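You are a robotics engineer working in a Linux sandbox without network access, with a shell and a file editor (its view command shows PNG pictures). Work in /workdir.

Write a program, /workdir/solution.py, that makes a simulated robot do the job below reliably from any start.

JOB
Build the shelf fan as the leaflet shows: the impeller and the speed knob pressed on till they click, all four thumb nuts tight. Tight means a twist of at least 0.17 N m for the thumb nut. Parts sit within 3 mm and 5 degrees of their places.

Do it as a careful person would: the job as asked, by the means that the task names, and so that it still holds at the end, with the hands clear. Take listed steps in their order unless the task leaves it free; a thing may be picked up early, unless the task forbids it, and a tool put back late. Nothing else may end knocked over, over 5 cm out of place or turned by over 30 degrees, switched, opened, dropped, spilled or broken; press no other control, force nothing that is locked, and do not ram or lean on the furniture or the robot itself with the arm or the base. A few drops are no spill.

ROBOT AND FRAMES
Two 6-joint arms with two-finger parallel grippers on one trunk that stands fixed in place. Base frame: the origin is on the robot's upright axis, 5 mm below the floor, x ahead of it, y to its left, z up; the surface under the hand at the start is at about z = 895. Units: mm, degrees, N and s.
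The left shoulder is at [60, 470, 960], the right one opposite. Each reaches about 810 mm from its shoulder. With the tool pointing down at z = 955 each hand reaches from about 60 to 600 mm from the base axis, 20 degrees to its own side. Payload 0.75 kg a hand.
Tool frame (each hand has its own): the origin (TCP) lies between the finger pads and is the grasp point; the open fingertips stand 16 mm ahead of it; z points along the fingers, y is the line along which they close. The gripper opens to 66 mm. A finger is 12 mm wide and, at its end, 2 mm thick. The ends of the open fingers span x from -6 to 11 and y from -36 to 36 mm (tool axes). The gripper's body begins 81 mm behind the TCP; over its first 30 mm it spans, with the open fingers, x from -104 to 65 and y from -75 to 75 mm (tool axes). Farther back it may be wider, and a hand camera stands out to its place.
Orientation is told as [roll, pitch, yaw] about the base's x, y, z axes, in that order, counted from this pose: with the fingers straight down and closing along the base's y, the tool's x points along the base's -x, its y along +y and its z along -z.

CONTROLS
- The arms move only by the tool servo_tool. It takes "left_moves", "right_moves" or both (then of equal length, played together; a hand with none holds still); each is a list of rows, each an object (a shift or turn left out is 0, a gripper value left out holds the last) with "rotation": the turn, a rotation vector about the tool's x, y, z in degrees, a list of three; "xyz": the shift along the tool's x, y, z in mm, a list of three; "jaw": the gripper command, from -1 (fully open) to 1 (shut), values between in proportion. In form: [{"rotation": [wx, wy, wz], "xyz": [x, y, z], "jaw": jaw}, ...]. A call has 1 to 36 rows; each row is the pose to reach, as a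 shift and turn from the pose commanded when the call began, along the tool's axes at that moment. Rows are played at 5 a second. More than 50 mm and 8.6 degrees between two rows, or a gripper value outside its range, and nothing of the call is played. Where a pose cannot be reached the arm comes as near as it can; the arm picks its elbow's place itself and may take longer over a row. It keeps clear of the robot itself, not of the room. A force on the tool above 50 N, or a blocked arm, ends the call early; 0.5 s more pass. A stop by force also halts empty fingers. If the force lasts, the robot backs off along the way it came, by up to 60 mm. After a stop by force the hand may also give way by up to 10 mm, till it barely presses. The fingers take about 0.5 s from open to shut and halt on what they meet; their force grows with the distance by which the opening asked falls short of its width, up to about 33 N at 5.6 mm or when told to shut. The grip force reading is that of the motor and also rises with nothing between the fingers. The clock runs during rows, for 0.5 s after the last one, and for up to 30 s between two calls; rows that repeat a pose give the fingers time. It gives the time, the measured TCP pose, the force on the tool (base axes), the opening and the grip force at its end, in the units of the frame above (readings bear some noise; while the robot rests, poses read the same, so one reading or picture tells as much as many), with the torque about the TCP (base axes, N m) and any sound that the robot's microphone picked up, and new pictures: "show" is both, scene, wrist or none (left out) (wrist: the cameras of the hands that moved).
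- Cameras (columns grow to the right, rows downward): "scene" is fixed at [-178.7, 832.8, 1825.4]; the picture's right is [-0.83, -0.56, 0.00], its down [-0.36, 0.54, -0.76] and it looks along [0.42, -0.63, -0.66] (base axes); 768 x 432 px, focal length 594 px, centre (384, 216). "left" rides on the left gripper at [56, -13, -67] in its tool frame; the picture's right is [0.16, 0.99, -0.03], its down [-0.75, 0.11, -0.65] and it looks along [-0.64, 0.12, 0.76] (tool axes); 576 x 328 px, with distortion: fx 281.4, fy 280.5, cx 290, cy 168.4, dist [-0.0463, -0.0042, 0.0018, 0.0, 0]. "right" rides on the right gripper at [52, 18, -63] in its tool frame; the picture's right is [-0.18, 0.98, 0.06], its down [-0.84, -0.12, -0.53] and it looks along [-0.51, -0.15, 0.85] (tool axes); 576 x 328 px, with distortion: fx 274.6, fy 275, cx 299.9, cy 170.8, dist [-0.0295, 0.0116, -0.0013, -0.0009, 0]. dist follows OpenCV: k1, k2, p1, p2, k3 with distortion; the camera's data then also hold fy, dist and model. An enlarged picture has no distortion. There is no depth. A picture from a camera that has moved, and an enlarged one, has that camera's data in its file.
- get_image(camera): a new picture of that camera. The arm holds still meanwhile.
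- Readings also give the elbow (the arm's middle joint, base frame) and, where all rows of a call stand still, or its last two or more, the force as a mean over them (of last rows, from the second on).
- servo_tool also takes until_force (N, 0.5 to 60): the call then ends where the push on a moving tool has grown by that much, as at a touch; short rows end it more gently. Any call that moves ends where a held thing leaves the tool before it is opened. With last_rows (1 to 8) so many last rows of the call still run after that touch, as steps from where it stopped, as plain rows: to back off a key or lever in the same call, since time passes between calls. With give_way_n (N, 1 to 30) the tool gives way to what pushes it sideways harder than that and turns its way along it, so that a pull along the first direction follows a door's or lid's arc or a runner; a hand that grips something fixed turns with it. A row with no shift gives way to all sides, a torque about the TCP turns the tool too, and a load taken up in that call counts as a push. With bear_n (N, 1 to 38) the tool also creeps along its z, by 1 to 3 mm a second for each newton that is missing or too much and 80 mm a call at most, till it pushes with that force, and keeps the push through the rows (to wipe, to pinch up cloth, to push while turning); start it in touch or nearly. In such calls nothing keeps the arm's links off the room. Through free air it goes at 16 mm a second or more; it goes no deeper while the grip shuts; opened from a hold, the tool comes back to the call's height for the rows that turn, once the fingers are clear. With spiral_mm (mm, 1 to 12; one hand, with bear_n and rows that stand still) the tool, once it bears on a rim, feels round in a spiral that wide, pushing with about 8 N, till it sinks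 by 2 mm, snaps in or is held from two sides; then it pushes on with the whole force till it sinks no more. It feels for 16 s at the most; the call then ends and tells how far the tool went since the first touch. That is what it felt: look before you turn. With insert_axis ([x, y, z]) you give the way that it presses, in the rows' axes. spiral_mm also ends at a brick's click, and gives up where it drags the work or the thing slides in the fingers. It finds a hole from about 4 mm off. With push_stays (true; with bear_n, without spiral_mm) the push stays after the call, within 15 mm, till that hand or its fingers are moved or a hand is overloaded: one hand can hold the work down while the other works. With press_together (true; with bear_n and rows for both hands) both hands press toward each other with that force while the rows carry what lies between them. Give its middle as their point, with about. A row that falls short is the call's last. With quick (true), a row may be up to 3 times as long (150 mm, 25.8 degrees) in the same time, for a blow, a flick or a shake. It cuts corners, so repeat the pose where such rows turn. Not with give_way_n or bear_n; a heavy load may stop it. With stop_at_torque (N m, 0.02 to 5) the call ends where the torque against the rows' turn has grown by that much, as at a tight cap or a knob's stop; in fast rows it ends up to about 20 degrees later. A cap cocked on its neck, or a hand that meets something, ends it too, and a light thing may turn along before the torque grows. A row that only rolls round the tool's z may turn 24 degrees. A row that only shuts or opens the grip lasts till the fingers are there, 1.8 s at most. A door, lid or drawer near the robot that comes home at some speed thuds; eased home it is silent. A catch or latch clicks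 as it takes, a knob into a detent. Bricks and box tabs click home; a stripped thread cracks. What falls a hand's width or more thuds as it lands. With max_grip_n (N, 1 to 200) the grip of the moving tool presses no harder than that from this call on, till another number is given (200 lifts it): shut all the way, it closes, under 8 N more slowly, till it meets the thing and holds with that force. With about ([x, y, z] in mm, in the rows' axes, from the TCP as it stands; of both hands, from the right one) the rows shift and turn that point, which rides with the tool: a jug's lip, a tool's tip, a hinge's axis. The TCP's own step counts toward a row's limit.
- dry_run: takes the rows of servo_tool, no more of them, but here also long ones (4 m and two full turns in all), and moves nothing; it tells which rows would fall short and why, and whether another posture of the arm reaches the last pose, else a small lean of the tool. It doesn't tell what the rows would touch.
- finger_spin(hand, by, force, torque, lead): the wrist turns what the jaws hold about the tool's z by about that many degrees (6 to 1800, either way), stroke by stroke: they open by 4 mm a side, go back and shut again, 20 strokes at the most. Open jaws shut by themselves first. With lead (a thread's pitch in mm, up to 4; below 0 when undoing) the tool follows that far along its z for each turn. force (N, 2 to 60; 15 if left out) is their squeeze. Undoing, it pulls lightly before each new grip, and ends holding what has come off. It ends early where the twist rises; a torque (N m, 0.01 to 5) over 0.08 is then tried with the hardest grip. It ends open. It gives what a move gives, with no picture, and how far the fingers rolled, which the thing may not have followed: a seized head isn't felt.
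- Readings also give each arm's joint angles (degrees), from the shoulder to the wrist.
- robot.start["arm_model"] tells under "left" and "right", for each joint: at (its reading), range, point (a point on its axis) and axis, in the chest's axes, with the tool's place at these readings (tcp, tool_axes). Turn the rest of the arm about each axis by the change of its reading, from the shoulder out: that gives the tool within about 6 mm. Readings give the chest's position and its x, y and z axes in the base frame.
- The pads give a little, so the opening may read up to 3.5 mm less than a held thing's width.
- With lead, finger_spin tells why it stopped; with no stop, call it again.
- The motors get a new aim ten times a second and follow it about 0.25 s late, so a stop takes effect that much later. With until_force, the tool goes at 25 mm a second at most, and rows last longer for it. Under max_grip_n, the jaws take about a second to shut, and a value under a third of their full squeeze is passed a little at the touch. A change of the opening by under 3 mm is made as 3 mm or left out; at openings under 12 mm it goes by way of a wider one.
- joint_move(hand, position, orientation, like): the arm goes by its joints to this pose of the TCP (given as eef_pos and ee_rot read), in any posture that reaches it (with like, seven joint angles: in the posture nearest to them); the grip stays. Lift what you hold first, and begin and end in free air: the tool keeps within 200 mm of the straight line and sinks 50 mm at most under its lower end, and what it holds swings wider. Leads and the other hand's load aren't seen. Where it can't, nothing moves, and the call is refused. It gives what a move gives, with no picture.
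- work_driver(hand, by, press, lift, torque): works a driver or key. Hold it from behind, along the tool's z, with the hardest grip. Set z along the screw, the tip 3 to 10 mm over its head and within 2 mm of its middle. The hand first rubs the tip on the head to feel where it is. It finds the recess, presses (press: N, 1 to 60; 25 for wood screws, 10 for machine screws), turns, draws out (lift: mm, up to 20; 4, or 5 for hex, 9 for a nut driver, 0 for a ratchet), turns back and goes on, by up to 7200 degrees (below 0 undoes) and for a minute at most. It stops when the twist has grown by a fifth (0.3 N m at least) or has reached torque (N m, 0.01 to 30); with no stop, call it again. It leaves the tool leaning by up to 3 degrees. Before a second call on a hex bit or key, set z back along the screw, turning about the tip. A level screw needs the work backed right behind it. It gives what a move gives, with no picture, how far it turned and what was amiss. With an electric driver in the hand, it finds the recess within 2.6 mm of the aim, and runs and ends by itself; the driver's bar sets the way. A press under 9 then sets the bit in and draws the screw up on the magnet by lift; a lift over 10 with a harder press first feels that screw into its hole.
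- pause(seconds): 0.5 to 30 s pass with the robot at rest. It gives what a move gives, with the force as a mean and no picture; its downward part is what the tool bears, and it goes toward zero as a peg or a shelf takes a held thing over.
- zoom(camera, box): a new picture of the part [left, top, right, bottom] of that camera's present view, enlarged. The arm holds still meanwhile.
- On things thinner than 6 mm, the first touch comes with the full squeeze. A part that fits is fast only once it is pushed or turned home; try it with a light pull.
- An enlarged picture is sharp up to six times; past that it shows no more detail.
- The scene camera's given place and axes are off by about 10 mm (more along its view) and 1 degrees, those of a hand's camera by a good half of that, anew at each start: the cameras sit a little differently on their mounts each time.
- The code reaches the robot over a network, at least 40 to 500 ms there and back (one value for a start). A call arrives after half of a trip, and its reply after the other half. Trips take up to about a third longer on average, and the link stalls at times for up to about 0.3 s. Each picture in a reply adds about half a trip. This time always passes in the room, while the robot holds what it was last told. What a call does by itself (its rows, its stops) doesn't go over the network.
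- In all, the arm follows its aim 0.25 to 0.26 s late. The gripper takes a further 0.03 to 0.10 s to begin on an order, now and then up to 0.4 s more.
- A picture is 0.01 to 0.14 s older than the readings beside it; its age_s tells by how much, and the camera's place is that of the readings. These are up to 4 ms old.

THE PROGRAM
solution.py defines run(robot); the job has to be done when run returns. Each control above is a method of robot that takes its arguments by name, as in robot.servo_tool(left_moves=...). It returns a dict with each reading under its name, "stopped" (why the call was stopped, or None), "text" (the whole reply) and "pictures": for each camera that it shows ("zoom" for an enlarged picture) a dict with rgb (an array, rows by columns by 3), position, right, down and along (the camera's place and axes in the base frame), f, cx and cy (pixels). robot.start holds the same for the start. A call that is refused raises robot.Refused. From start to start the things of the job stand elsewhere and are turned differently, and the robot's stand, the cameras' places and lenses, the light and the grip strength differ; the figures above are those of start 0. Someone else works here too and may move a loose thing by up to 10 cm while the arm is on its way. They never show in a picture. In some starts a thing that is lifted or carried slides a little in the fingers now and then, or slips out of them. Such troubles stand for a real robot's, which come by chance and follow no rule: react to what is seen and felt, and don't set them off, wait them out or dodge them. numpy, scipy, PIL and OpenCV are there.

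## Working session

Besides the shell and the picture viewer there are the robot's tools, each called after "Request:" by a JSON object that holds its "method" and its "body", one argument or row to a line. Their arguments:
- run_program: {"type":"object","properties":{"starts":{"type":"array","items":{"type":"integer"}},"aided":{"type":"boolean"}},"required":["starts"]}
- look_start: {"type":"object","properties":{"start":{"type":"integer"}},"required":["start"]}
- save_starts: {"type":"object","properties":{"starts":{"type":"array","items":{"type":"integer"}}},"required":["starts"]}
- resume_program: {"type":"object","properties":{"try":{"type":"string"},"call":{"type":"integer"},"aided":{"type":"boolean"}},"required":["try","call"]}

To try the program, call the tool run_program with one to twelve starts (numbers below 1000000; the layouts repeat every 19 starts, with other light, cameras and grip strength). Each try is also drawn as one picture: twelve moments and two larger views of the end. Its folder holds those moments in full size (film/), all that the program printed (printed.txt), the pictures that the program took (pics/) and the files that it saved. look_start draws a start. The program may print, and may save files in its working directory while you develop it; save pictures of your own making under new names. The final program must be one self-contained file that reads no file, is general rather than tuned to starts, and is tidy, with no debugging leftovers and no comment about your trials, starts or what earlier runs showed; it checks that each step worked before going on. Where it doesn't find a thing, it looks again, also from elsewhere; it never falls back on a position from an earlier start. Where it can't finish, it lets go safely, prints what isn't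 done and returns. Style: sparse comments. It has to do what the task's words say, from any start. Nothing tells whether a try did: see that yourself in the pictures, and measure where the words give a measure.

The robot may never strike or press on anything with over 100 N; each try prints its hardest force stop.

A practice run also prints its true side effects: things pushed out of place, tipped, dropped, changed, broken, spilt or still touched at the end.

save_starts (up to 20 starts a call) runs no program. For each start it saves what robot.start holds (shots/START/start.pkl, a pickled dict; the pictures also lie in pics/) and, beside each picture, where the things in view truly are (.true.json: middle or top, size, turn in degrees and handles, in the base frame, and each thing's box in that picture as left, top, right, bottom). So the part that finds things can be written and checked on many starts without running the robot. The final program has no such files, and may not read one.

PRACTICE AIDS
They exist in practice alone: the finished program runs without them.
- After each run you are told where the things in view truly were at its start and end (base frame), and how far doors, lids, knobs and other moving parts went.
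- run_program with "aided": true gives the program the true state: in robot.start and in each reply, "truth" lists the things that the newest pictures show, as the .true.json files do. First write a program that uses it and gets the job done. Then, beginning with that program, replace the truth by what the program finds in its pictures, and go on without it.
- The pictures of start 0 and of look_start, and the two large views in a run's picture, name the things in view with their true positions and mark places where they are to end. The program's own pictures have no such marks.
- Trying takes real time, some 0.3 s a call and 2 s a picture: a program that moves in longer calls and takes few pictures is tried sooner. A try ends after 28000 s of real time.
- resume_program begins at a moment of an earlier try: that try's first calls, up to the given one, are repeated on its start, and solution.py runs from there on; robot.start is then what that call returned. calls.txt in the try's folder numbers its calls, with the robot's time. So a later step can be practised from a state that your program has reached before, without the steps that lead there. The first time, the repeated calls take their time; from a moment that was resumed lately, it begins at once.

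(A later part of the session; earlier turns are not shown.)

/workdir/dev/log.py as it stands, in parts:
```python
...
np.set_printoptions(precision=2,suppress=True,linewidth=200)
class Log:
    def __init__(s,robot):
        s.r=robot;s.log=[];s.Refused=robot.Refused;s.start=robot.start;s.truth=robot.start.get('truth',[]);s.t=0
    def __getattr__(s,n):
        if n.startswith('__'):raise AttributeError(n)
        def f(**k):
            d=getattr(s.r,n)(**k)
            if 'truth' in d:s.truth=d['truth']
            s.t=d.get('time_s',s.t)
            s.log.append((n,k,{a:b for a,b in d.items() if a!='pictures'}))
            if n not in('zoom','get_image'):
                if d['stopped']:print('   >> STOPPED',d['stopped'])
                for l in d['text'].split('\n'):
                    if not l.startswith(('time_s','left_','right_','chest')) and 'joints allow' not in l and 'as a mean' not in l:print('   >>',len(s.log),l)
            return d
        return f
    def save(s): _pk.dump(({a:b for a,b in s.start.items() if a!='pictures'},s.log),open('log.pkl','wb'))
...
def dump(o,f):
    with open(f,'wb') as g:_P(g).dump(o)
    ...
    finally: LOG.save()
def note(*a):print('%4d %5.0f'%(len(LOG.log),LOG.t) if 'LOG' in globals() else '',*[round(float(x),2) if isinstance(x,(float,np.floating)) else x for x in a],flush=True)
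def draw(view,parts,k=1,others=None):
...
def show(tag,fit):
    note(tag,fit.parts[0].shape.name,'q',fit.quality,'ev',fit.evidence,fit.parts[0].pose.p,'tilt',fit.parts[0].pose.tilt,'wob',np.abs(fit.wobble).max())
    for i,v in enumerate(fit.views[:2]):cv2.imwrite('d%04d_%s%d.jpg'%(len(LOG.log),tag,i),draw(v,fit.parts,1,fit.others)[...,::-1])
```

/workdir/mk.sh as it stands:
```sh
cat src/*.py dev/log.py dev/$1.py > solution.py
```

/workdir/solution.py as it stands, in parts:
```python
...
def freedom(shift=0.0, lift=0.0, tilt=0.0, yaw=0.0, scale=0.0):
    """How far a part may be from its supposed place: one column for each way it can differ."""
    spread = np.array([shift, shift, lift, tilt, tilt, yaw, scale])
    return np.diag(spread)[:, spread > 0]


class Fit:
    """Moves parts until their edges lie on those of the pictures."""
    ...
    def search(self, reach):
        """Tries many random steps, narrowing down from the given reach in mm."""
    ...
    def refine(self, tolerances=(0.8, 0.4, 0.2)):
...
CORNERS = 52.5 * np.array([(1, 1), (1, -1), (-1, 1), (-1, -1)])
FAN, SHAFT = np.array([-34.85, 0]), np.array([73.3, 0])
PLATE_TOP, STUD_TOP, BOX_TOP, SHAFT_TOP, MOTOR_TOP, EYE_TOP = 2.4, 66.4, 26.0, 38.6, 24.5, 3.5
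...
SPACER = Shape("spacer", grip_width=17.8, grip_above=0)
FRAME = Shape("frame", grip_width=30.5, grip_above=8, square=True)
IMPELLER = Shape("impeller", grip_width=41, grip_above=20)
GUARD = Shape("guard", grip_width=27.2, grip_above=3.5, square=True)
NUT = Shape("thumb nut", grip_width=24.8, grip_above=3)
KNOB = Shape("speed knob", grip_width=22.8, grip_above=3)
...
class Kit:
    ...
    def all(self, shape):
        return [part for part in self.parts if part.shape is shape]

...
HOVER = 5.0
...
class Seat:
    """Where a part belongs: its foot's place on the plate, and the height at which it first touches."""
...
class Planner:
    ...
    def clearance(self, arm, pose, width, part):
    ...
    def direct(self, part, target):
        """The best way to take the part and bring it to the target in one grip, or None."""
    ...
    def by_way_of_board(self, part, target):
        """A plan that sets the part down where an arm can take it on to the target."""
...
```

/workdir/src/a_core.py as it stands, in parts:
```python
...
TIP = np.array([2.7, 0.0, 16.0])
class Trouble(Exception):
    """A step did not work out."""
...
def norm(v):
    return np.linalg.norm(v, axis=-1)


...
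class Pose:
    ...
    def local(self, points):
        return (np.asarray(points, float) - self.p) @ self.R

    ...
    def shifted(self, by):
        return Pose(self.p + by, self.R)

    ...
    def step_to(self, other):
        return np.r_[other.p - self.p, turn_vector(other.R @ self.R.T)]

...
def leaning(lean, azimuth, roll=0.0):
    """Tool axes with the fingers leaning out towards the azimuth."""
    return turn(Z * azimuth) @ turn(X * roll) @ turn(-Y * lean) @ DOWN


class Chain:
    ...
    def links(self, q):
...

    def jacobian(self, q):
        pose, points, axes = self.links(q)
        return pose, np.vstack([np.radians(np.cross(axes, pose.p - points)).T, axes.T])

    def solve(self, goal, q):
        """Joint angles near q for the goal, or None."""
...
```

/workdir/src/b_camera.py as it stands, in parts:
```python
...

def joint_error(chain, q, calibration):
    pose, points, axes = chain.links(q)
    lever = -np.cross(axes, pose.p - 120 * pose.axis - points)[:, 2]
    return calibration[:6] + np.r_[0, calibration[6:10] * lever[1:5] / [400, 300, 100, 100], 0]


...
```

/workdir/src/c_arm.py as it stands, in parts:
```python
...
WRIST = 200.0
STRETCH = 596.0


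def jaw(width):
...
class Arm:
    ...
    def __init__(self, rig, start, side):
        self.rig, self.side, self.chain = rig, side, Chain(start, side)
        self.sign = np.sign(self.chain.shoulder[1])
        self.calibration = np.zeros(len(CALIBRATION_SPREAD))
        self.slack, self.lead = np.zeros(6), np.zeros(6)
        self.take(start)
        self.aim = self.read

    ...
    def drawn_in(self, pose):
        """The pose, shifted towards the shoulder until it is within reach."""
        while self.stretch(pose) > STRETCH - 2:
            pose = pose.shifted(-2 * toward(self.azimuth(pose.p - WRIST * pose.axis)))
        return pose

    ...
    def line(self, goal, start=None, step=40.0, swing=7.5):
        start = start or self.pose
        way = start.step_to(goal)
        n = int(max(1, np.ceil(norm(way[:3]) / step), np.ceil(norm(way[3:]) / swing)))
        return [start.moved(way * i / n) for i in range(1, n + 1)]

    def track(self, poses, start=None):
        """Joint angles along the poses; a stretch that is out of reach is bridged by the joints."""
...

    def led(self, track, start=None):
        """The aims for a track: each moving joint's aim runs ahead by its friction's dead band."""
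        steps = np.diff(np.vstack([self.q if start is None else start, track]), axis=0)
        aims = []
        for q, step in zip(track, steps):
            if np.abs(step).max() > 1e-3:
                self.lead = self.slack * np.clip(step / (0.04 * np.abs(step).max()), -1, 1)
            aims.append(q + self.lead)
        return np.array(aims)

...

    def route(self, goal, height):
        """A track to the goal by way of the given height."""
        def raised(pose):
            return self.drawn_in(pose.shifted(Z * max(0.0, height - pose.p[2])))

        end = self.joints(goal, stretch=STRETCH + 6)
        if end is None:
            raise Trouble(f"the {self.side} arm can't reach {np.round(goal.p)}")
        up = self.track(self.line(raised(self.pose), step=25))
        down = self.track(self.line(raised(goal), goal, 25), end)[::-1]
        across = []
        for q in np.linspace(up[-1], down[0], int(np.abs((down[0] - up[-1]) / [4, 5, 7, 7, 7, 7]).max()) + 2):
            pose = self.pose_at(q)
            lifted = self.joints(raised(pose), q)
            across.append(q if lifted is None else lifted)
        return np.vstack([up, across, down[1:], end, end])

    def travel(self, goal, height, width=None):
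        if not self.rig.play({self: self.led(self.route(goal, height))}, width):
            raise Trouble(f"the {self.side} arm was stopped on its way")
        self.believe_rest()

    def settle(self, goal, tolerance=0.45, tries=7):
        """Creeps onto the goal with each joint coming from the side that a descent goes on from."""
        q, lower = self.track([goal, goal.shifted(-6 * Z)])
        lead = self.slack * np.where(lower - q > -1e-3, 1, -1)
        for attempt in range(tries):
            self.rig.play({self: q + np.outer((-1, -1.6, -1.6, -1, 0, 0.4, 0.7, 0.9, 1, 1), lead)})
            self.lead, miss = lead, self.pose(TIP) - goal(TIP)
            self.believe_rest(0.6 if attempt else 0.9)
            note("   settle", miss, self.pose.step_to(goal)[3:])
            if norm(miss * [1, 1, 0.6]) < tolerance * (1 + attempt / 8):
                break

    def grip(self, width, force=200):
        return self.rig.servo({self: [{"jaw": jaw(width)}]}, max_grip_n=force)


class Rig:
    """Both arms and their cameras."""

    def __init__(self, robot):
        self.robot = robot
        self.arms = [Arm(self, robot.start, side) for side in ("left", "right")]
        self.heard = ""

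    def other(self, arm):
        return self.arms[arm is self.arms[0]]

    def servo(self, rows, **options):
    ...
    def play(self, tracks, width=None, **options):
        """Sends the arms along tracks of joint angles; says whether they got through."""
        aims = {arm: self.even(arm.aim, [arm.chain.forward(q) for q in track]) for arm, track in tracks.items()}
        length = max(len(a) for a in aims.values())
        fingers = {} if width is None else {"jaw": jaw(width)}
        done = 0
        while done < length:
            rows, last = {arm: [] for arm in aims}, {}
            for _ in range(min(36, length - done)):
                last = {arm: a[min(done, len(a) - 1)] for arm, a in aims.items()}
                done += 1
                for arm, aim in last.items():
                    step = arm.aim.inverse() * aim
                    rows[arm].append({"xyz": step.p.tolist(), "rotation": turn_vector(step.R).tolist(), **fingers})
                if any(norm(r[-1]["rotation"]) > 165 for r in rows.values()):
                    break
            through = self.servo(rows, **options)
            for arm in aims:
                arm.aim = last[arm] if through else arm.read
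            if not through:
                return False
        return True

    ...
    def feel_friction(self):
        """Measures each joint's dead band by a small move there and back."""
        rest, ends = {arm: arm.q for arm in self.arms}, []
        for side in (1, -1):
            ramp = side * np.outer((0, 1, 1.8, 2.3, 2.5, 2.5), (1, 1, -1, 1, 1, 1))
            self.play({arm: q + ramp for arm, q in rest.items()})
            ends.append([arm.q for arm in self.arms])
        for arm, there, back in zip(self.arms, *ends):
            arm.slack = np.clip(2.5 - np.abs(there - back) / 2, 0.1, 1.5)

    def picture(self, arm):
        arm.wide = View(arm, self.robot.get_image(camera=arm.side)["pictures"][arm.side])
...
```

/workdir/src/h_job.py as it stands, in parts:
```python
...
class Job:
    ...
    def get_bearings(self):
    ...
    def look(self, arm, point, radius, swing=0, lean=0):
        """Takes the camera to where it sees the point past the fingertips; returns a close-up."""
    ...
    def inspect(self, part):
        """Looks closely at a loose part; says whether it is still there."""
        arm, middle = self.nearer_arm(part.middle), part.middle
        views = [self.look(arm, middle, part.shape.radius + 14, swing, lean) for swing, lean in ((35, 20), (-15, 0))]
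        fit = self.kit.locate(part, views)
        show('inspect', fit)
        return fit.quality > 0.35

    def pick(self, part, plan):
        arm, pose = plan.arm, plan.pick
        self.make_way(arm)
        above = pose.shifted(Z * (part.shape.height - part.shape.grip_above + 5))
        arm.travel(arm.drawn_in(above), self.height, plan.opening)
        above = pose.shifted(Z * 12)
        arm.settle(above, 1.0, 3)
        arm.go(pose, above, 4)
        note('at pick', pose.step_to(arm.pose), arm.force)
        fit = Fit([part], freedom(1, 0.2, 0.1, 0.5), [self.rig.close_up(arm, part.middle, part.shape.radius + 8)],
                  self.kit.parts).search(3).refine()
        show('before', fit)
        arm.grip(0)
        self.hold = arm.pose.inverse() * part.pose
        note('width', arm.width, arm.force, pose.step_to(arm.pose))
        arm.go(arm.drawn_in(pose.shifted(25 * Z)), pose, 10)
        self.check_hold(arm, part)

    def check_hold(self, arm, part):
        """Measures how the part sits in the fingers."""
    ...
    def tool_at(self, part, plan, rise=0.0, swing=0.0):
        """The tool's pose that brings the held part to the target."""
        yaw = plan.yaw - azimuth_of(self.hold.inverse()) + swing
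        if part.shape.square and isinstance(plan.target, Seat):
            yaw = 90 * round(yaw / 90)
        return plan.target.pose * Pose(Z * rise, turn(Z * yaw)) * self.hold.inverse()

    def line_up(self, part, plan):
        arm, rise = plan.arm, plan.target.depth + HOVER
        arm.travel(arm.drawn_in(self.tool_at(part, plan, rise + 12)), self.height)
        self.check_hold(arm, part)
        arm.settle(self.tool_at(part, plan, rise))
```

```bash
cd /workdir && python3 - <<'EOF'
import re
p='src/b_camera.py';s=open(p).read()
s=s.replace('''def joint_error(chain, q, calibration):
    pose, points, axes = chain.links(q)
    lever = -np.cross(axes, pose.p - 120 * pose.axis - points)[:, 2]
    return calibration[:6] + np.r_[0, calibration[6:10] * lever[1:5] / [400, 300, 100, 100], 0]
''','''def joint_error(chain, q, calibration):
    return calibration[:6] + np.r_[0, calibration[6:10] * chain.levers(q)[1:5] / [400, 300, 100, 100], 0]
''')
open(p,'w').write(s)
p='src/a_core.py';s=open(p).read()
s=s.replace('''    def jacobian(self, q):
        pose, points, axes = self.links(q)
        return pose, np.vstack([np.radians(np.cross(axes, pose.p - points)).T, axes.T])
''','''    def levers(self, q):
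        """The lever of the hand's weight about each joint."""
        pose, points, axes = self.links(q)
        return -np.cross(axes, pose.p - 120 * pose.axis - points)[:, 2]

    def jacobian(self, q, point=(0, 0, 0)):
        pose, points, axes = self.links(q)
        return pose, np.vstack([np.radians(np.cross(axes, pose(point) - points)).T, axes.T])
''')
open(p,'w').write(s)
p='src/c_arm.py';s=open(p).read()
s=s.replace('self.slack, self.lead = np.zeros(6), np.zeros(6)','self.slack, self.lead, self.offset = np.zeros((3, 6))')
a=s.index('    def led(');b=s.index('    def route(')
s=s[:a]+'''    def dead_band(self, q):
        return self.slack * [1, abs(self.chain.levers(q)[1]) / 400, 1, 1, 1, 1]

    def led(self, track, start=None):
        """The aims for a track: each moving joint's aim runs ahead by its friction's dead band."""
        steps = np.diff(np.vstack([self.q if start is None else start, track]), axis=0)
        aims = []
        for q, step in zip(track, steps):
            moving = np.abs(step) > max(0.005, 0.03 * np.abs(step).max())
            self.lead = np.where(moving, self.dead_band(q) * np.sign(step), self.lead)
            aims.append(q + self.lead + self.offset)
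        return np.array(aims)

    @property
    def strain(self):
        """How far each joint's aim lies beyond what its friction and sag explain."""
        aim = self.chain.solve(self.aim, self.q)
        return np.zeros(6) if aim is None else aim - self.q - self.lead - self.offset

    def trim(self):
        """Takes what the joints now lag behind as the amount to allow for in the next moves."""
        self.offset = self.offset + self.strain

    def go(self, goal, step=30.0):
        return self.rig.play({self: self.led(self.track(self.line(goal, step=step) + [goal]))})

'''+s[b:]
a=s.index('    def travel(');b=s.index('    def grip(')
s=s[:a]+'''    def travel(self, goal, height, width=None):
        self.offset = self.offset / 2
        if not self.rig.play({self: self.led(self.route(goal, height))}, width):
            raise Trouble(f"the {self.side} arm was stopped on its way")
        self.trim()

    def nudge(self, goal, point=TIP):
        """One short move to the goal; where a big joint would barely move, the wrist does its share."""
        step = self.track([goal])[0] - self.q
        still = np.abs(step) < np.where(step * self.lead > 0, [.22, .1, .1, .02, .02, .1], [.25, .3, .3, .03, .03, .2])
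        J = self.chain.jacobian(self.q, point)[1] * np.array([1, 1, 0.25, 0.2, 0.2, 0.4])[:, None]
        step[~still] += np.linalg.lstsq(J[:, ~still], J[:, still] @ step[still], rcond=None)[0]
        step[still] = 0
        ramp = np.r_[np.linspace(0.15, 1, int(norm(goal.p - self.pose.p) / 3) + 2), 1]
        return self.rig.play({self: self.led(self.q + np.outer(ramp, step))})

    def settle(self, goal, point=TIP, tolerance=0.35):
        for attempt in range(9):
            miss = self.pose(point) - goal(point)
            note("   settle", miss, self.pose.step_to(goal)[3:])
            if norm(miss * [1, 1, 0.15]) < tolerance * (1 + attempt / 10):
                break
            self.nudge(goal, point)
            self.trim()

    def bear(self, force):
        """Adds this force to what the fingertips press with."""
        step = self.chain.jacobian(self.q, TIP)[1][:3].T @ force / STIFFNESS
        aim = self.q + self.lead + self.offset + self.strain
        return self.rig.play({self: aim + np.outer((0.35, 0.7, 1, 1, 1), step)})

'''+s[b:]
s=s.replace('STRETCH = 596.0\n','STRETCH = 596.0\nSTIFFNESS = np.array([80, 160, 105, 40, 60, 9]) * 0.305\n')
s=s.replace('''                arm.aim = last[arm] if through else arm.read
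''','''                arm.aim, arm.offset = (last[arm], arm.offset) if through else (arm.read, np.zeros(6))
''')
s=s.replace('''        rest, ends = {arm: arm.q for arm in self.arms}, []
''','''        self.play({arm: arm.track(arm.line(Pose((440, 280 * arm.sign, 1070), leaning(20, -25 * arm.sign))))
                   for arm in self.arms})
        rest, ends = {arm: arm.chain.solve(arm.aim, arm.q) for arm in self.arms}, []
''')
s=s.replace('''            arm.slack = np.clip(2.5 - np.abs(there - back) / 2, 0.1, 1.5)
''','''            arm.slack = np.clip(2.5 - np.abs(there - back) / 2, 0.1, 1.5)
            arm.slack[1] *= 400 / abs(arm.chain.levers(back)[1])
''')
open(p,'w').write(s)
p='dev/log.py';s=open(p).read()
s=s.replace("class Log:","_NF=None\ndef nprint(*a,**k):\n    global _NF\n    if 'LOG' not in globals():return print(*a)\n    _NF=_NF or open('notes.txt','w');print(*a,file=_NF,flush=True)\nclass Log:")
s=s.replace("print('   >>","nprint('   >>").replace("def note(*a):print(","def note(*a):nprint(")
open(p,'w').write(s)
p='src/h_job.py';s=open(p).read()
s=s.replace('''        arm.settle(above, 1.0, 3)
        arm.go(pose, above, 4)
''','''        arm.settle(above, tolerance=1.5)
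        arm.nudge(pose.shifted(Z * 3))
        arm.trim()
        arm.nudge(pose)
        arm.trim()
        arm.settle(pose, tolerance=0.7)
''').replace("arm.go(arm.drawn_in(pose.shifted(25 * Z)), pose, 10)","arm.go(arm.drawn_in(pose.shifted(25 * Z)), 10)")
s=s.replace('''        arm.settle(self.tool_at(part, plan, rise))
''','''        arm.nudge(arm.drawn_in(self.tool_at(part, plan, rise + 5)), self.hold.p)
        arm.trim()
        arm.settle(self.tool_at(part, plan, rise), self.hold.p)

    def lower(self, part, plan, rise, step=3.0):
        """Lowers the held part to this height over the target, or till it bears; returns the height reached."""
        arm, shortfall = plan.arm, 0.0
        while shortfall < 5:
            now = self.risen(part, plan)
            if now < rise + 0.7:
                break
            aim = max(rise, now - step)
            arm.nudge(self.tool_at(part, plan, aim), self.hold.p)
            if shortfall == 0:
                free = arm.offset
            arm.trim()
            short = self.risen(part, plan) - aim
            shortfall = shortfall + short if short > 0.5 * (now - aim) else 0.0
            note('  lower', aim, plan.target.pose.local(part.pose.p), arm.force, shortfall)
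        if shortfall:
            arm.offset = free
        return self.risen(part, plan)

    def risen(self, part, plan):
        part.pose = plan.arm.pose * self.hold
        return plan.target.pose.local(part.pose.p)[2]
''')
open(p,'w').write(s)
EOF
cat > dev/common.py <<'EOF'
def seats(kit):
    P=kit.plate
    return ([Seat(P,SPACER,FAN+c,PLATE_TOP,STUD_TOP) for c in CORNERS]+[Seat(P,FRAME,FAN,14.4,STUD_TOP),Seat(P,IMPELLER,FAN,21,38.9),Seat(P,GUARD,FAN,52.4,STUD_TOP)]
      +[Seat(P,NUT,FAN+c,55.9,STUD_TOP) for c in CORNERS]+[Seat(P,KNOB,SHAFT,27,SHAFT_TOP)])
def fetch(job,seat):
    kit=job.kit;used=job.used
    part=min([p for p in kit.all(seat.shape) if p not in used],key=lambda p:p.pose.tilt);used.append(part)
    for k in range(3):
        job.inspect(part);t=_time.time()
        plan=job.planner.direct(part,seat) or job.planner.by_way_of_board(part,seat)
        note('plan',plan.arm.side,plan.lean,plan.cost,type(plan.target).__name__,plan.target.pose.p,_time.time()-t)
        job.pick(part,plan);job.line_up(part,plan)
        if plan.target is seat:return part,plan
        job.lower(part,plan,-1);plan.arm.grip(plan.arm.width+12)
        plan.arm.go(plan.arm.drawn_in(plan.arm.pose.shifted(Z*45)))
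def leave(job,part,plan):
    arm,seat,kit=plan.arm,plan.target,job.kit
    arm.grip(arm.width+10);arm.go(arm.drawn_in(job.tool_at(part,plan,seat.depth+HOVER+8)),10);part.pose=seat.pose
    v=job.look(arm,part.middle,part.shape.radius+12)
    show('placed',Fit([part],freedom(.5,2,.5,.5),[v],kit.parts).search(4).refine());note('at',seat.pose.local(part.pose.p))
EOF
cat > dev/m_a.py <<'EOF'
def main(robot):
    job=Job(robot);job.get_bearings();kit=job.kit;job.used=[]
    job.views=None;dump(job,'job0.pkl');note('dump0')
    for seat in seats(kit)[:5]:
        part,plan=fetch(job,seat);arm=plan.arm;d=seat.depth
        low=0
        if seat.shape is SPACER:
            low=[z for z in range(0,45,4) if all(job.planner.clearance(arm,job.tool_at(part,plan,y),26,part)>2 for y in range(z,45,4))][0]
        if job.lower(part,plan,d-5)<d-4:job.lower(part,plan,low,12)
        job.check_hold(arm,part)
        leave(job,part,plan)
    dump(job,'job1.pkl');note('dump1')
    seat=seats(kit)[5];seat.depth=(52.4-21)*kit.scale
    part,plan=fetch(job,seat);arm=plan.arm
    dump((job,part,plan),'job2.pkl');note('dump2')
    job.lower(part,plan,-3);job.check_hold(arm,part)
    for i in range(8):
        arm.bear(-4*Z);job.risen(part,plan);note('bear',i,seat.pose.local(part.pose.p),part.pose.tilt,arm.force,arm.torque,arm.strain)
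        if 'click' in job.rig.heard:break
    job.check_hold(arm,part)
    arm.nudge(arm.pose);note('relaxed',arm.force,arm.strain)
    leave(job,part,plan)
    dump(job,'job3.pkl');note('dump3')
EOF
echo 'cat src/*.py dev/log.py dev/common.py dev/$1.py > solution.py' > mk.sh; bash mk.sh m_a
```

```text
(no output)
```

Request:
{"method": "run_program", "body": {
  "starts": [4,7],
  "aided": true
}}

```text
start 4: the program crashed; ended at 248 s after 138 calls; force stops 0; side effects: none; picture: runs/014_start4/film.png
truly, at the start (base frame, mm): fan frame middle [470.0, 205.0, 908.0], turned 90.0 degrees; finger guard middle [425.0, -203.0, 898.0], turned 162.0 degrees; spacer middle [433.0, 330.0, 895.0], turned -135.0 degrees; spacer middle [299.0, 410.0, 888.0], turned -89.0 degrees; spacer middle [259.0, 320.0, 888.0], turned 173.0 degrees; spacer middle [456.0, 364.0, 895.0], turned 144.0 degrees; fan impeller middle [339.0, 190.0, 904.0], turned 92.0 degrees; thumb nut middle [257.0, -350.0, 889.0], turned -30.0 degrees; thumb nut middle [516.0, -148.0, 897.0], turned -72.0 degrees; thumb nut middle [303.0, -219.0, 897.0], turned 48.0 degrees; thumb nut middle [295.0, -256.0, 897.0], turned -98.0 degrees; speed knob middle [485.0, -309.0, 898.0], turned 14.0 degrees; shelf fan kit board middle [399.0, 24.0, 888.0], turned -91.0 degrees; wall plate middle [432.0, 24.0, 921.0], turned -91.0 degrees; misting bottle trigger middle [585.0, 580.0, 1067.0], turned to -0.0 degrees (shut 0.0, open 20.0); misting bottle middle [555.0, 586.0, 997.0], turned 169.0 degrees
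truly, at the end (base frame, mm): fan frame middle [470.0, 205.0, 908.0], turned 90.0 degrees; finger guard middle [425.0, -203.0, 898.0], turned 162.0 degrees; spacer middle [433.0, 330.0, 895.0], turned -135.0 degrees; spacer middle [383.0, 7.0, 898.0], turned -134.0 degrees; spacer middle [481.0, 6.0, 898.0], turned 144.0 degrees; spacer middle [474.0, 315.0, 895.0], turned 143.0 degrees; fan impeller middle [339.0, 190.0, 904.0], turned 92.0 degrees; thumb nut middle [257.0, -350.0, 889.0], turned -30.0 degrees; thumb nut middle [516.0, -148.0, 897.0], turned -72.0 degrees; thumb nut middle [303.0, -219.0, 897.0], turned 48.0 degrees; thumb nut middle [295.0, -256.0, 897.0], turned -98.0 degrees; speed knob middle [485.0, -309.0, 898.0], turned 14.0 degrees; misting bottle middle [555.0, 586.0, 997.0], turned 169.0 degrees; misting bottle trigger middle [585.0, 580.0, 1067.0], turned to -0.0 degrees (shut 0.0, open 20.0); shelf fan kit board middle [399.0, 24.0, 888.0], turned -91.0 degrees; wall plate middle [432.0, 23.0, 921.0], turned -91.0 degrees
truly, parts that move: misting bottle trigger turns from 0 (shut) to 20 (open) degrees: -0 at the start, -0 to -0 on the way, -0 at the end
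Traceback (most recent call last):
  File "solution.py", line 1468, in run
    try: main(LOG)
         ~~~~^^^^^
  File "solution.py", line 1504, in main
    part,plan=fetch(job,seat);arm=plan.arm;d=seat.depth
              ~~~~~^^^^^^^^^^
  File "solution.py", line 1491, in fetch
    job.pick(part,plan);job.line_up(part,plan)
    ~~~~~~~~^^^^^^^^^^^
  File "solution.py", line 1380, in pick
    self.check_hold(arm, part)
    ~~~~~~~~~~~~~~~^^^^^^^^^^^
  File "solution.py", line 1385, in check_hold
    raise Lost(f"the {part.shape.name} slipped out of the fingers")
<run_path>.Lost: the spacer slipped out of the fingers

start 7: the program ran to its end; ended at 593 s after 386 calls; force stops 1, the hardest at 51 N; side effects: none; picture: runs/014_start7/film.png
truly, at the start (base frame, mm): fan frame middle [538.0, 15.0, 916.0], turned 6.0 degrees; finger guard middle [537.0, -383.0, 906.0], turned 8.0 degrees; spacer middle [545.0, 137.0, 903.0], turned 15.0 degrees; spacer middle [467.0, 243.0, 895.0], turned -132.0 degrees; spacer middle [553.0, 108.0, 903.0], turned 179.0 degrees; spacer middle [533.0, 186.0, 903.0], turned -50.0 degrees; fan impeller middle [404.0, 25.0, 912.0], turned -44.0 degrees; thumb nut middle [353.0, -307.0, 905.0], turned 123.0 degrees; thumb nut middle [326.0, -338.0, 905.0], turned -178.0 degrees; thumb nut middle [355.0, -481.0, 905.0], turned -159.0 degrees; thumb nut middle [450.0, -499.0, 905.0], turned 20.0 degrees; speed knob middle [448.0, -383.0, 906.0], turned -53.0 degrees; shelf fan kit board middle [474.0, -169.0, 896.0], turned -96.0 degrees; wall plate middle [509.0, -173.0, 930.0], turned -96.0 degrees
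truly, at the end (base frame, mm): fan frame middle [514.0, -140.0, 931.0], turned -6.0 degrees; finger guard middle [537.0, -383.0, 906.0], turned 8.0 degrees; spacer middle [571.0, -93.0, 906.0], turned -25.0 degrees; spacer middle [560.0, -198.0, 906.0], turned 163.0 degrees; spacer middle [467.0, -82.0, 906.0], turned 165.0 degrees; spacer middle [455.0, -186.0, 906.0], turned -103.0 degrees; fan impeller middle [514.0, -140.0, 933.0], turned -64.0 degrees; thumb nut middle [353.0, -307.0, 905.0], turned 123.0 degrees; thumb nut middle [326.0, -338.0, 905.0], turned -178.0 degrees; thumb nut middle [355.0, -481.0, 905.0], turned -159.0 degrees; thumb nut middle [450.0, -499.0, 905.0], turned 20.0 degrees; speed knob middle [448.0, -383.0, 906.0], turned -53.0 degrees; shelf fan kit board middle [474.0, -170.0, 896.0], turned -96.0 degrees; wall plate middle [510.0, -174.0, 930.0], turned -96.0 degrees; fan leaflet middle [744.0, -301.0, 1022.0], turned -100.0 degrees; seed cloth middle [528.0, 532.0, 897.0], its own corners [[398.0, 661.0, 887.0], [375.0, 454.0, 891.0], [664.0, 417.0, 890.0], [681.0, 595.0, 894.0]], 59% lying open
truly, parts that move: misting bottle trigger turns from 0 (shut) to 20 (open) degrees: -0 at the start, -0 to -0 on the way, -0 at the end
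```

```bash
cd /workdir; cut -c1-150 runs/014_start7/notes.txt | head -130
```

```text
  55    83 adjust 0.59 1.0 [array([0.17, 0.6 , 0.46, 0.23, 0.1 , 0.1 ]), array([0.25, 0.41, 0.25, 0.18, 0.1 , 0.1 ])] []
  55    83 dump0
  59    95 inspect spacer q 0.72 ev 36.81 [461.11 249.38 886.89] tilt 0.23 wob 0.48
  59    95 plan left 22 20.33 Spot [367.02 -56.37 894.23] 0.98
  60    99    settle [-1.7   0.36  2.29] [ 0.35 -0.38  0.25]
  61   100    settle [-1.04  0.98 -1.75] [-0.03 -0.49  0.14]
  63   103    settle [-0.02  0.57 -0.18] [0.38 0.09 0.08]
  63   103 at pick [-0.04  0.68 -0.19 -0.38 -0.09 -0.08] [ 0.3 -1.   2.4]
  64   103 before spacer q 0.69 ev 17.54 [461.13 249.79 887.04] tilt 0.26 wob 0.56
  65   104 width 16.4 [ 0.4 -0.2  2.6] [-0.04  0.68 -0.29 -0.23 -0.15 -0.5 ]
  67   106 hold spacer q 0.72 ev 11.45 [460.73 251.37 911.3 ] tilt 1.16 wob 0.04
  67   106    moved in hand [ 0.03 -0.26 -0.12  0.19  0.54  0.  ] 16.4
  69   110 hold spacer q 0.71 ev 11.18 [366.22 -56.67 906.62] tilt 0.81 wob 0.04
  69   110    moved in hand [ 0.05  0.03  0.29 -0.15 -0.14 -0.  ] 16.4
  70   112    settle [-1.23 -0.83  5.73] [-0.04 -0.31 -0.21]
  71   113    settle [ 2.14  2.35 -1.56] [-0.41  0.28  0.04]
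  72   114    settle [-0.43  2.26 -4.61] [-0.07 -0.69 -0.18]
  73   116    settle [ 0.89 -0.09  1.66] [ 0.    0.02 -0.28]
  74   117    settle [-1.06 -1.23 -0.24] [ 0.36 -0.42 -0.2 ]
  75   118    settle [ 0.94  1.78 -0.86] [-0.45  0.16 -0.04]
  76   120    settle [-0.38 -1.34 -0.42] [ 0.31 -0.14 -0.01]
  77   121    settle [ 0.49 -0.15 -0.87] [0.08 0.03 0.16]
  78   122   lower 1.13 [-0.61 -0.55  3.99] [ 0.7 -0.9  1.1] 2.86
  79   124   lower 0.99 [0.64 1.01 0.3 ] [ 1.2 -0.6  7.4] 0.0
  80   125   lower -1 [0.71 0.7  0.27] [-1.2  4.3  4.1] 1.27
  81   126   lower -1 [0.39 0.32 0.38] [-1.2  4.2  3.3] 2.65
  82   127   lower -1 [ 0.25 -0.38  0.16] [-0.5  2.3  2.3] 3.81
  83   128   lower -1 [ 0.3  -1.14  0.35] [-2.7  5.4  1. ] 5.16
  90   144 inspect spacer q 0.73 ev 37.37 [367.25 -58.17 894.37] tilt 0.16 wob 0.22
  90   144 plan right 17 8.24 Seat [ 557.34 -189.91  896.  ] 0.24
  91   147    settle [-1.47 -0.72  3.14] [ 0.37  0.01 -0.24]
  92   148    settle [-1.   -0.17 -0.65] [ 0.45 -0.05 -0.24]
  94   151    settle [ 0.79 -0.34  0.5 ] [ 0.34  0.3  -0.25]
  95   152    settle [ 0.67 -0.45  0.03] [-0.06  0.13 -0.06]
  96   154    settle [ 0.67 -0.45  0.03] [-0.06  0.13  0.04]
  96   154 at pick [ 0.63 -0.47  0.03  0.06 -0.13 -0.04] [-0.8 -2.3  7.7]
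  97   154 before spacer q 0.72 ev 18.24 [367.18 -58.33 894.5 ] tilt 0.16 wob 0.47
  98   155 width 16.4 [ 0.6 -0.4  5.5] [ 0.55 -0.37  0.04  0.3   0.17 -0.33]
 100   156 hold spacer q 0.68 ev 10.32 [363.65 -58.52 912.2 ] tilt 1.31 wob 0.09
 100   156    moved in hand [ 0.61  0.01  0.32  0.14  0.32 -0.  ] 16.4
 102   160 hold spacer q 0.67 ev 11.05 [ 557.23 -189.23  978.29] tilt 0.42 wob 0.04
 102   160    moved in hand [-0.29  0.27 -0.29 -0.29 -0.02  0.  ] 16.4
 103   162    settle [-0.87  0.82 -0.28] [ 0.21 -0.4   0.02]
 104   163    settle [-0.13  0.54 -3.58] [ 0.41 -0.16 -0.38]
 105   164    settle [-0.09  0.71 -1.46] [ 0.17  0.27 -0.37]
 106   166    settle [ 0.82 -1.51  1.  ] [0.59 0.49 0.26]
 107   167    settle [-0.4   0.9   2.54] [-0.08  0.12  0.23]
 108   168    settle [-0.8  -0.3   2.72] [0.27 0.09 0.21]
 109   169    settle [1.65 0.25 5.05] [ 0.17  0.84 -0.19]
 110   171    settle [-1.49  0.85 -0.96] [ 0.01 -0.05 -0.26]
 111   172    settle [ 0.71 -0.2  -0.66] [ 0.23  0.54 -0.31]
 113   174   lower 66.51 [ 0.59 -0.49 68.99] [-1.1  0.6  1. ] 2.48
 114   176   lower 65.99 [-0.86 -1.33 65.2 ] [-4.9 -1.9 -1.5] 0.0
 115   177   lower 62.2 [-1.09 -0.86 62.7 ] [-0.4  0.8  1.4] 0.0
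 116   179   lower 59.7 [-0.93  0.42 61.31] [-0.5 -1.2  7.3] 1.62
 117   180   lower 58.97 [ 0.11 -0.48 57.02] [0.6 1.1 1.9] 0.0
 118   182   lower 45.02 [-0.35  0.12 46.23] [1.  0.9 1.8] 0.0
 119   184   lower 34.23 [ 0.31 -0.92 32.44] [1.5 0.5 1.9] 0.0
 120   186   lower 20.44 [ 0.18  0.61 22.22] [-0.7  0.8  2.3] 0.0
 121   188   lower 10.22 [ 0.52 -0.07 10.66] [1.3 0.  1.1] 0.0
 122   190   lower 4 [-0.72 -0.39  3.71] [0.3 0.6 2.6] 0.0
 123   190 hold spacer q 0.45 ev 6.89 [ 557.08 -189.1   899.87] tilt 0.16 wob 0.02
 123   190    moved in hand [ 0.05  0.06  0.15 -0.03  0.02  0.  ] 16.2
 127   196 placed spacer q 0.75 ev 16.53 [ 556.7  -189.41  896.79] tilt 0.16 wob 0.38
 127   196 at [-0.44 -0.69  0.78]
 132   207 inspect spacer q 0.73 ev 37.3 [528.16 192.75 894.32] tilt 0.25 wob 0.96
 132   207 plan left 22 12.04 Spot [367.02 -56.37 894.23] 0.8
 133   211    settle [ 0.23 -1.62  2.7 ] [ 0.13 -0.69  0.17]
 134   213    settle [-0.55  1.64  0.  ] [-0.16  0.07  0.07]
 135   214    settle [-1.27 -0.11 -0.23] [ 0.68  0.05 -0.17]
 137   217    settle [-0.84 -1.87  0.44] [ 0.77 -0.23 -0.11]
 138   218    settle [-0.91  0.59 -0.54] [ 0.09 -0.31  0.12]
 139   219    settle [ 0.25 -0.43 -0.28] [ 0.32 -0.09 -0.02]
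 139   219 at pick [ 0.27 -0.34 -0.28 -0.32  0.09  0.02] [-1.7  1.3  1.1]
 140   219 before spacer q 0.67 ev 16.86 [528.14 192.87 894.51] tilt 0.27 wob 0.7
 141   220 width 15.8 [-2.   2.   1.2] [ 0.37 -0.14 -0.77 -0.32  0.08  0.22]
 143   222 hold spacer q 0.69 ev 10.85 [528.18 194.   921.3 ] tilt 0.9 wob 0.08
 143   222    moved in hand [-0.52 -0.35  0.22  0.2   0.36  0.  ] 15.8
 145   226 hold spacer q 0.67 ev 10.8 [367.   -57.44 909.19] tilt 0.4 wob 0.03
 145   226    moved in hand [ 0.01 -0.23 -0.21 -0.03  0.1   0.  ] 15.8
 146   228    settle [1.16 1.34 2.7 ] [-0.54  0.3   0.01]
 147   229    settle [-0.32  0.71 -1.67] [-0.2  -0.23 -0.56]
 148   230    settle [-1.62  1.02 -3.57] [-0.42 -0.47 -0.32]
 149   232    settle [ 2.35  0.37 -2.6 ] [-0.27  0.65  0.  ]
 150   233    settle [-0.7  -1.05 -3.45] [ 0.14 -0.07  0.09]
 151   235    settle [-1.07  2.14 -4.83] [-0.79 -0.29  0.22]
 152   236    settle [ 0.71 -1.61 -2.13] [-0.01  0.15  0.35]
 153   238    settle [ 0.77 -1.77  5.23] [0.6  0.51 0.35]
 154   239    settle [ 0.72  0.31 -0.56] [-0.04  0.27 -0.2 ]
 156   241   lower 1.79 [-0.11 -0.58  3.47] [ 0.4 -0.7  2.4] 1.68
 157   243   lower 0.47 [-0.76 -0.07  1.01] [ 4.  -6.6  0.3] 0.0
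 158   244   lower -1 [-0.31  0.01 -0.18] [-4.4  6.6  0.8] 0.0
 159   245   lower -1 [-0.21 -0.11 -0.27] [-5.7  9.   2.2] 0.73
 160   246   lower -1 [ 1.25 -1.16 -0.05] [0.5 0.1 4.3] 1.68
 161   248   lower -1 [ 1.31 -1.21 -0.08] [1.  1.9 8.6] 2.6
 162   249   lower -1 [ 1.06 -1.12 -0.04] [ 2.6 -4.4  5.1] 3.56
 163   250   lower -1 [ 0.58 -0.78 -0.07] [ 2.8 -2.4  4.6] 4.49
 164   251   lower -1 [-0.31 -0.05 -0.27] [ 2.8 -4.7  4.3] 5.22
 171   266 inspect spacer q 0.73 ev 37.77 [365.85 -57.15 894.33] tilt 0.18 wob 0.74
 171   266 plan right 0 0.19 Seat [ 452.88 -179.71  896.21] 0.11
 172   270    settle [0.62 1.11 2.09] [ 0.36 -0.01  0.2 ]
 174   272    settle [-0.13 -0.78  0.61] [ 0.22 -0.03  0.04]
 175   274    settle [-0.45  0.32 -0.48] [-0.2  -0.11 -0.05]
 175   274 at pick [-0.42  0.27 -0.48  0.2   0.11  0.05] [1.7 2.7 5.7]
 176   274 before spacer q 0.66 ev 17.44 [365.71 -57.51 894.44] tilt 0.18 wob 0.42
 177   275 width 16.7 [2.  3.  6.2] [-0.22  0.17 -0.48  0.2   0.11  0.05]
 179   277 hold spacer q 0.62 ev 12.72 [364.97 -59.74 915.69] tilt 1.7 wob 0.11
 179   277    moved in hand [-0.72  0.34  0.18 -0.85  0.51  0.  ] 16.7
 181   280 hold spacer q 0.59 ev 11.85 [ 453.08 -180.47  973.09] tilt 0.44 wob 0.03
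 181   280    moved in hand [ 0.06  0.03 -0.18  0.06 -0.2   0.  ] 16.7
 182   281    settle [-0.97  1.79  5.53] [-0.33 -0.29  0.12]
 183   283    settle [ 1.52 -0.26  2.58] [0.14 0.43 0.03]
 184   284    settle [-0.43  0.04 -2.7 ] [0.01 0.08 0.24]
 185   285    settle [-1.49 -1.46 -1.69] [ 0.33 -0.18  0.24]
 186   286    settle [1.48 1.51 3.59] [-0.48  0.6  -0.26]
 187   288    settle [-0.16 -0.38 -0.81] [ 0.03  0.23 -0.26]
 188   289   lower 65.16 [-0.56 -0.04 66.17] [4.2 3.4 1.5] 0.0
 189   291   lower 63.17 [-0.16  0.33 63.06] [4.6 3.4 0.8] 0.0
 190   292   lower 60.06 [-0.12 -0.66 61.89] [0.7 0.1 1.1] 1.82
 191   294   lower 58.97 [ 0.97  0.21 58.68] [-2.   1.   2.4] 0.0
 192   296   lower 46.68 [-0.43 -0.07 48.  ] [-0.8  0.2  1.5] 0.0
 193   298   lower 36.0 [-0.19  0.13 36.03] [-0.2  0.9  2.8] 0.0
 194   300   lower 24.03 [ 0.27 -0.29 22.85] [0.2 0.3 1.4] 0.0
 195   301   lower 10.85 [ 0.11  0.21 11.57] [-0.6  0.3  1.6] 0.0
 196   303   lower 4 [-0.01  0.16  3.29] [-0.5 -0.2  1.4] 0.0
 197   303 hold spacer q 0.55 ev 11.13 [ 453.14 -179.78  899.53] tilt 0.3 wob 0.01
 197   303    moved in hand [ 0.09 -0.05  0.03  0.13 -0.09 -0.  ] 16.7
 201   308 placed spacer q 0.7 ev 16.01 [ 452.28 -179.57  897.29] tilt 0.08 wob 0.36
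 201   308 at [-0.08 -0.62  1.08]
 206   319 inspect spacer q 0.73 ev 36.88 [540.74 143.88 894.22] tilt 0.24 wob 0.84
```

```bash
cd /workdir && sed -n '/dump1/,$p' runs/014_start7/notes.txt | cut -c1-220; tail -12 runs/014_start4/notes.txt | cut -c1-150
```

```text
 326   503 dump1
 331   514 inspect impeller q 0.64 ev 30.6 [400.01  30.46 894.16] tilt 0.21 wob 0.99
 331   514 plan right 22 11.57 Seat [ 510.24 -132.63  914.8 ] 0.2
 333   524    settle [-0.65 -0.08 -3.43] [0.97 0.03 0.05]
 335   526    settle [ 1.34 -0.91 -0.24] [ 0.33  0.34 -0.24]
 336   528    settle [-1.13  0.28 -0.21] [-0.12 -0.36 -0.16]
 337   529    settle [ 0.68 -2.28 -0.57] [ 0.53  0.1  -0.08]
 338   530    settle [-1.57  0.73  0.01] [-0.35 -0.54  0.13]
 339   531    settle [ 1.79 -0.1   0.6 ] [-0.19  0.45  0.19]
 340   533    settle [0.18 0.93 0.41] [-0.35  0.01  0.21]
 340   533 at pick [ 0.17  0.84  0.39  0.35 -0.01 -0.21] [ 2.8  3.9 -0.9]
 341   533 before impeller q 0.49 ev 11.98 [399.78  30.42 894.36] tilt 0.23 wob 0.74
 342   534 width 39.2 [1.7 1.4 0.3] [-0.53 -0.45  0.28  0.07  0.29 -0.17]
 344   535 hold impeller q 0.56 ev 10.94 [399.44  29.57 917.24] tilt 0.14 wob 0.12
 344   535    moved in hand [-0.79 -0.46  0.55  0.17 -0.26  0.  ] 39.1
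 346   538 hold impeller q 0.52 ev 9.99 [ 511.79 -135.42  957.74] tilt 0.87 wob 0.1
 346   538    moved in hand [-0.68 -0.12 -0.13  0.1   0.3  -0.  ] 39.1
 347   540    settle [-0.82  1.58  5.95] [ 0.06 -0.07 -0.21]
 348   542    settle [-2.06  1.62  0.95] [ 0.06 -0.07 -0.2 ]
 349   543    settle [-1.57  1.15  0.96] [-0.15 -0.11  0.03]
 350   544    settle [0.85 0.09 0.15] [0.08 0.68 0.1 ]
 351   545    settle [-1.59 -1.28  0.02] [0.35 0.01 0.11]
 352   546    settle [-0.14  0.66  0.77] [-0.16  0.38  0.05]
 353   548    settle [ 0.71  0.03 -1.04] [0.   0.63 0.06]
 354   549    settle [-0.77 -0.11  0.24] [0.09 0.19 0.08]
 355   550    settle [1.43 0.73 0.97] [-0.12  0.79  0.06]
 356   552 dump2
 357   553   lower 32.24 [ 1.51  0.41 34.22] [-1.9 -1.9  0. ] 1.97
 358   554   lower 31.22 [-0.75 -0.94 31.64] [-1.6  0.5  0.5] 0.0
 359   556   lower 28.64 [ 0.93 -0.09 27.3 ] [-4.  -3.1 -1.4] 0.0
 360   557   lower 24.3 [-1.68  1.58 25.85] [0.9 1.5 2.4] 1.56
 361   559   lower 22.85 [-0.02 -0.36 19.83] [1.5 2.  0.4] 0.0
 362   560   lower 16.83 [-0.18 -0.12 19.44] [1.3 1.2 1.5] 2.61
 363   561   lower 16.44 [-0.42  0.01 18.55] [0.9 0.3 2.5] 4.72
 364   563   lower 15.55 [-0.4   0.2  15.85] [-0.2  0.2  1.1] 0.0
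 365   564   lower 12.85 [-0.29  0.05 12.96] [1.  0.3 1.7] 0.0
 366   566   lower 9.96 [-0.35 -0.06 10.46] [0.5 0.8 0.8] 0.0
 367   567   lower 7.46 [ 0.56 -0.79  6.26] [0.7 1.6 1.4] 0.0
 368   568   lower 3.26 [ 0.23 -0.58  2.97] [-0.6 -0.5  0.6] 0.0
 369   570   lower -0.03 [-0.04  0.3   1.18] [-0.7  1.   1.5] 0.0
 370   571   lower -1.82 [-1.12  0.95  0.9 ] [-0.5 -0.2  7.7] 2.72
 371   573   lower -2.1 [-1.16  1.31  0.82] [ 1.   0.1 10. ] 5.64
 372   573 hold impeller q 0.63 ev 12.23 [ 511.69 -131.56  915.93] tilt 0.83 wob 0.05
 372   573    moved in hand [0.03 0.04 0.31 0.44 0.09 0.  ] 39.1
 373   575 bear 0 [-1.24  1.34  0.96] 1.22 [ 1.6  2.  15.7] [-0.01  0.4   0.01] [-0.02  1.21  0.92  0.04  0.94  0.03]
 374   576 bear 1 [-0.57  1.09  0.53] 1.09 [-0.9 -0.4 20.7] [ 0.12  0.02 -0.02] [-0.16  2.05  1.62  0.55  1.21 -0.44]
   >> 375 heard: snap
 375   578 bear 2 [-1.09  1.02 -0.25] 1.19 [ 4.2  3.9 27.5] [0.29 0.42 0.05] [-0.11  2.84  2.29  0.29  1.78 -0.17]
 376   580 bear 3 [-1.03  0.99 -0.35] 1.2 [ 5.7  4.6 35.1] [0.18 0.19 0.01] [-0.08  3.65  3.09  0.24  2.09 -0.19]
 377   581 bear 4 [-1.03  0.99 -0.45] 1.2 [ 5.2  4.4 40.3] [0.39 0.11 0.04] [-0.08  4.45  3.9   0.26  2.4  -0.19]
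 378   583 bear 5 [-0.88  0.85 -0.55] 1.1 [ 7.1  4.9 47.9] [ 0.32  0.11 -0.02] [-0.08  5.24  4.72  0.27  2.64 -0.19]
   >> STOPPED stopped in row 2 (right hand): the force on the tool passed its limit at 51 N (the readings are from after the stop); the commanded pose is now the measured one
   >> 379 stops so far: 1, the hardest at 51 N
   >> 379 stopped in row 2 (right hand): the force on the tool passed its limit at 51 N (the readings are from after the stop); the commanded pose is now the measured one
 379   584 bear 6 [-0.64  0.47  0.04] 1.1 [-1.8 -1.8  1.4] [ 0.1  -0.02 -0.01] [ 0.25 -0.52 -0.26  0.18  0.12 -0.1 ]
   >> 380 stops so far: 1, the hardest at 51 N
 380   585 bear 7 [-0.7   0.72 -0.05] 1.2 [ 0.1 -0.6  7. ] [0.1  0.03 0.02] [ 0.26  0.33  0.44  0.2   0.62 -0.09]
 381   585 hold impeller q 0.64 ev 12.53 [ 510.83 -132.24  914.74] tilt 0.66 wob 0.04
 381   585    moved in hand [-0.2  -0.24 -0.02 -0.23  0.62  0.  ] 39.1
   >> 382 stops so far: 1, the hardest at 51 N
 382   587 relaxed [0.  0.5 4.5] [ 0.    0.01 -0.02  0.01  0.1  -0.08]
   >> 383 stops so far: 1, the hardest at 51 N
   >> 384 stops so far: 1, the hardest at 51 N
   >> 385 stops so far: 1, the hardest at 51 N
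 386   592 placed impeller q 0.69 ev 16.88 [ 510.92 -133.52  914.65] tilt 0.71 wob 0.54
 386   592 at [ 0.82  0.76 -0.14]
 386   592 dump3
 123   222   lower 4 [ 0.25 -0.15  3.4 ] [-0.6  0.4  1.9] 0.0
 124   222 hold spacer q 0.41 ev 7.9 [386.26   4.64 892.32] tilt 0.61 wob 0.06
 124   222    moved in hand [-0.31 -0.38  0.25  0.15  0.2  -0.  ] 15.2
 128   229 placed spacer q 0.68 ev 14.96 [386.54   5.12 889.67] tilt 0.31 wob 0.09
 128   229 at [ 0.14 -0.15  1.  ]
 132   237 inspect spacer q 0.68 ev 34.99 [462.25 361.33 885.  ] tilt 0.57 wob 1.63
 132   237 plan left 12 5.4 Seat [486.49 101.95 887.63] 0.22
 133   241    settle [-0.99  0.45  3.78] [ 0.06 -0.39  0.16]
 135   244    settle [ 0.44 -0.31  0.44] [ 0.15 -0.09 -0.08]
 135   244 at pick [ 0.47 -0.27  0.44 -0.15  0.09  0.08] [-0.1  0.   2. ]
 136   244 before spacer q 0.02 ev 0.55 [461.79 363.07 885.01] tilt 0.57 wob 0.26
 137   246 width 0.0 [-1.6  1.3  1.7] [0.61 2.97 0.14 0.08 0.26 0.41]
```

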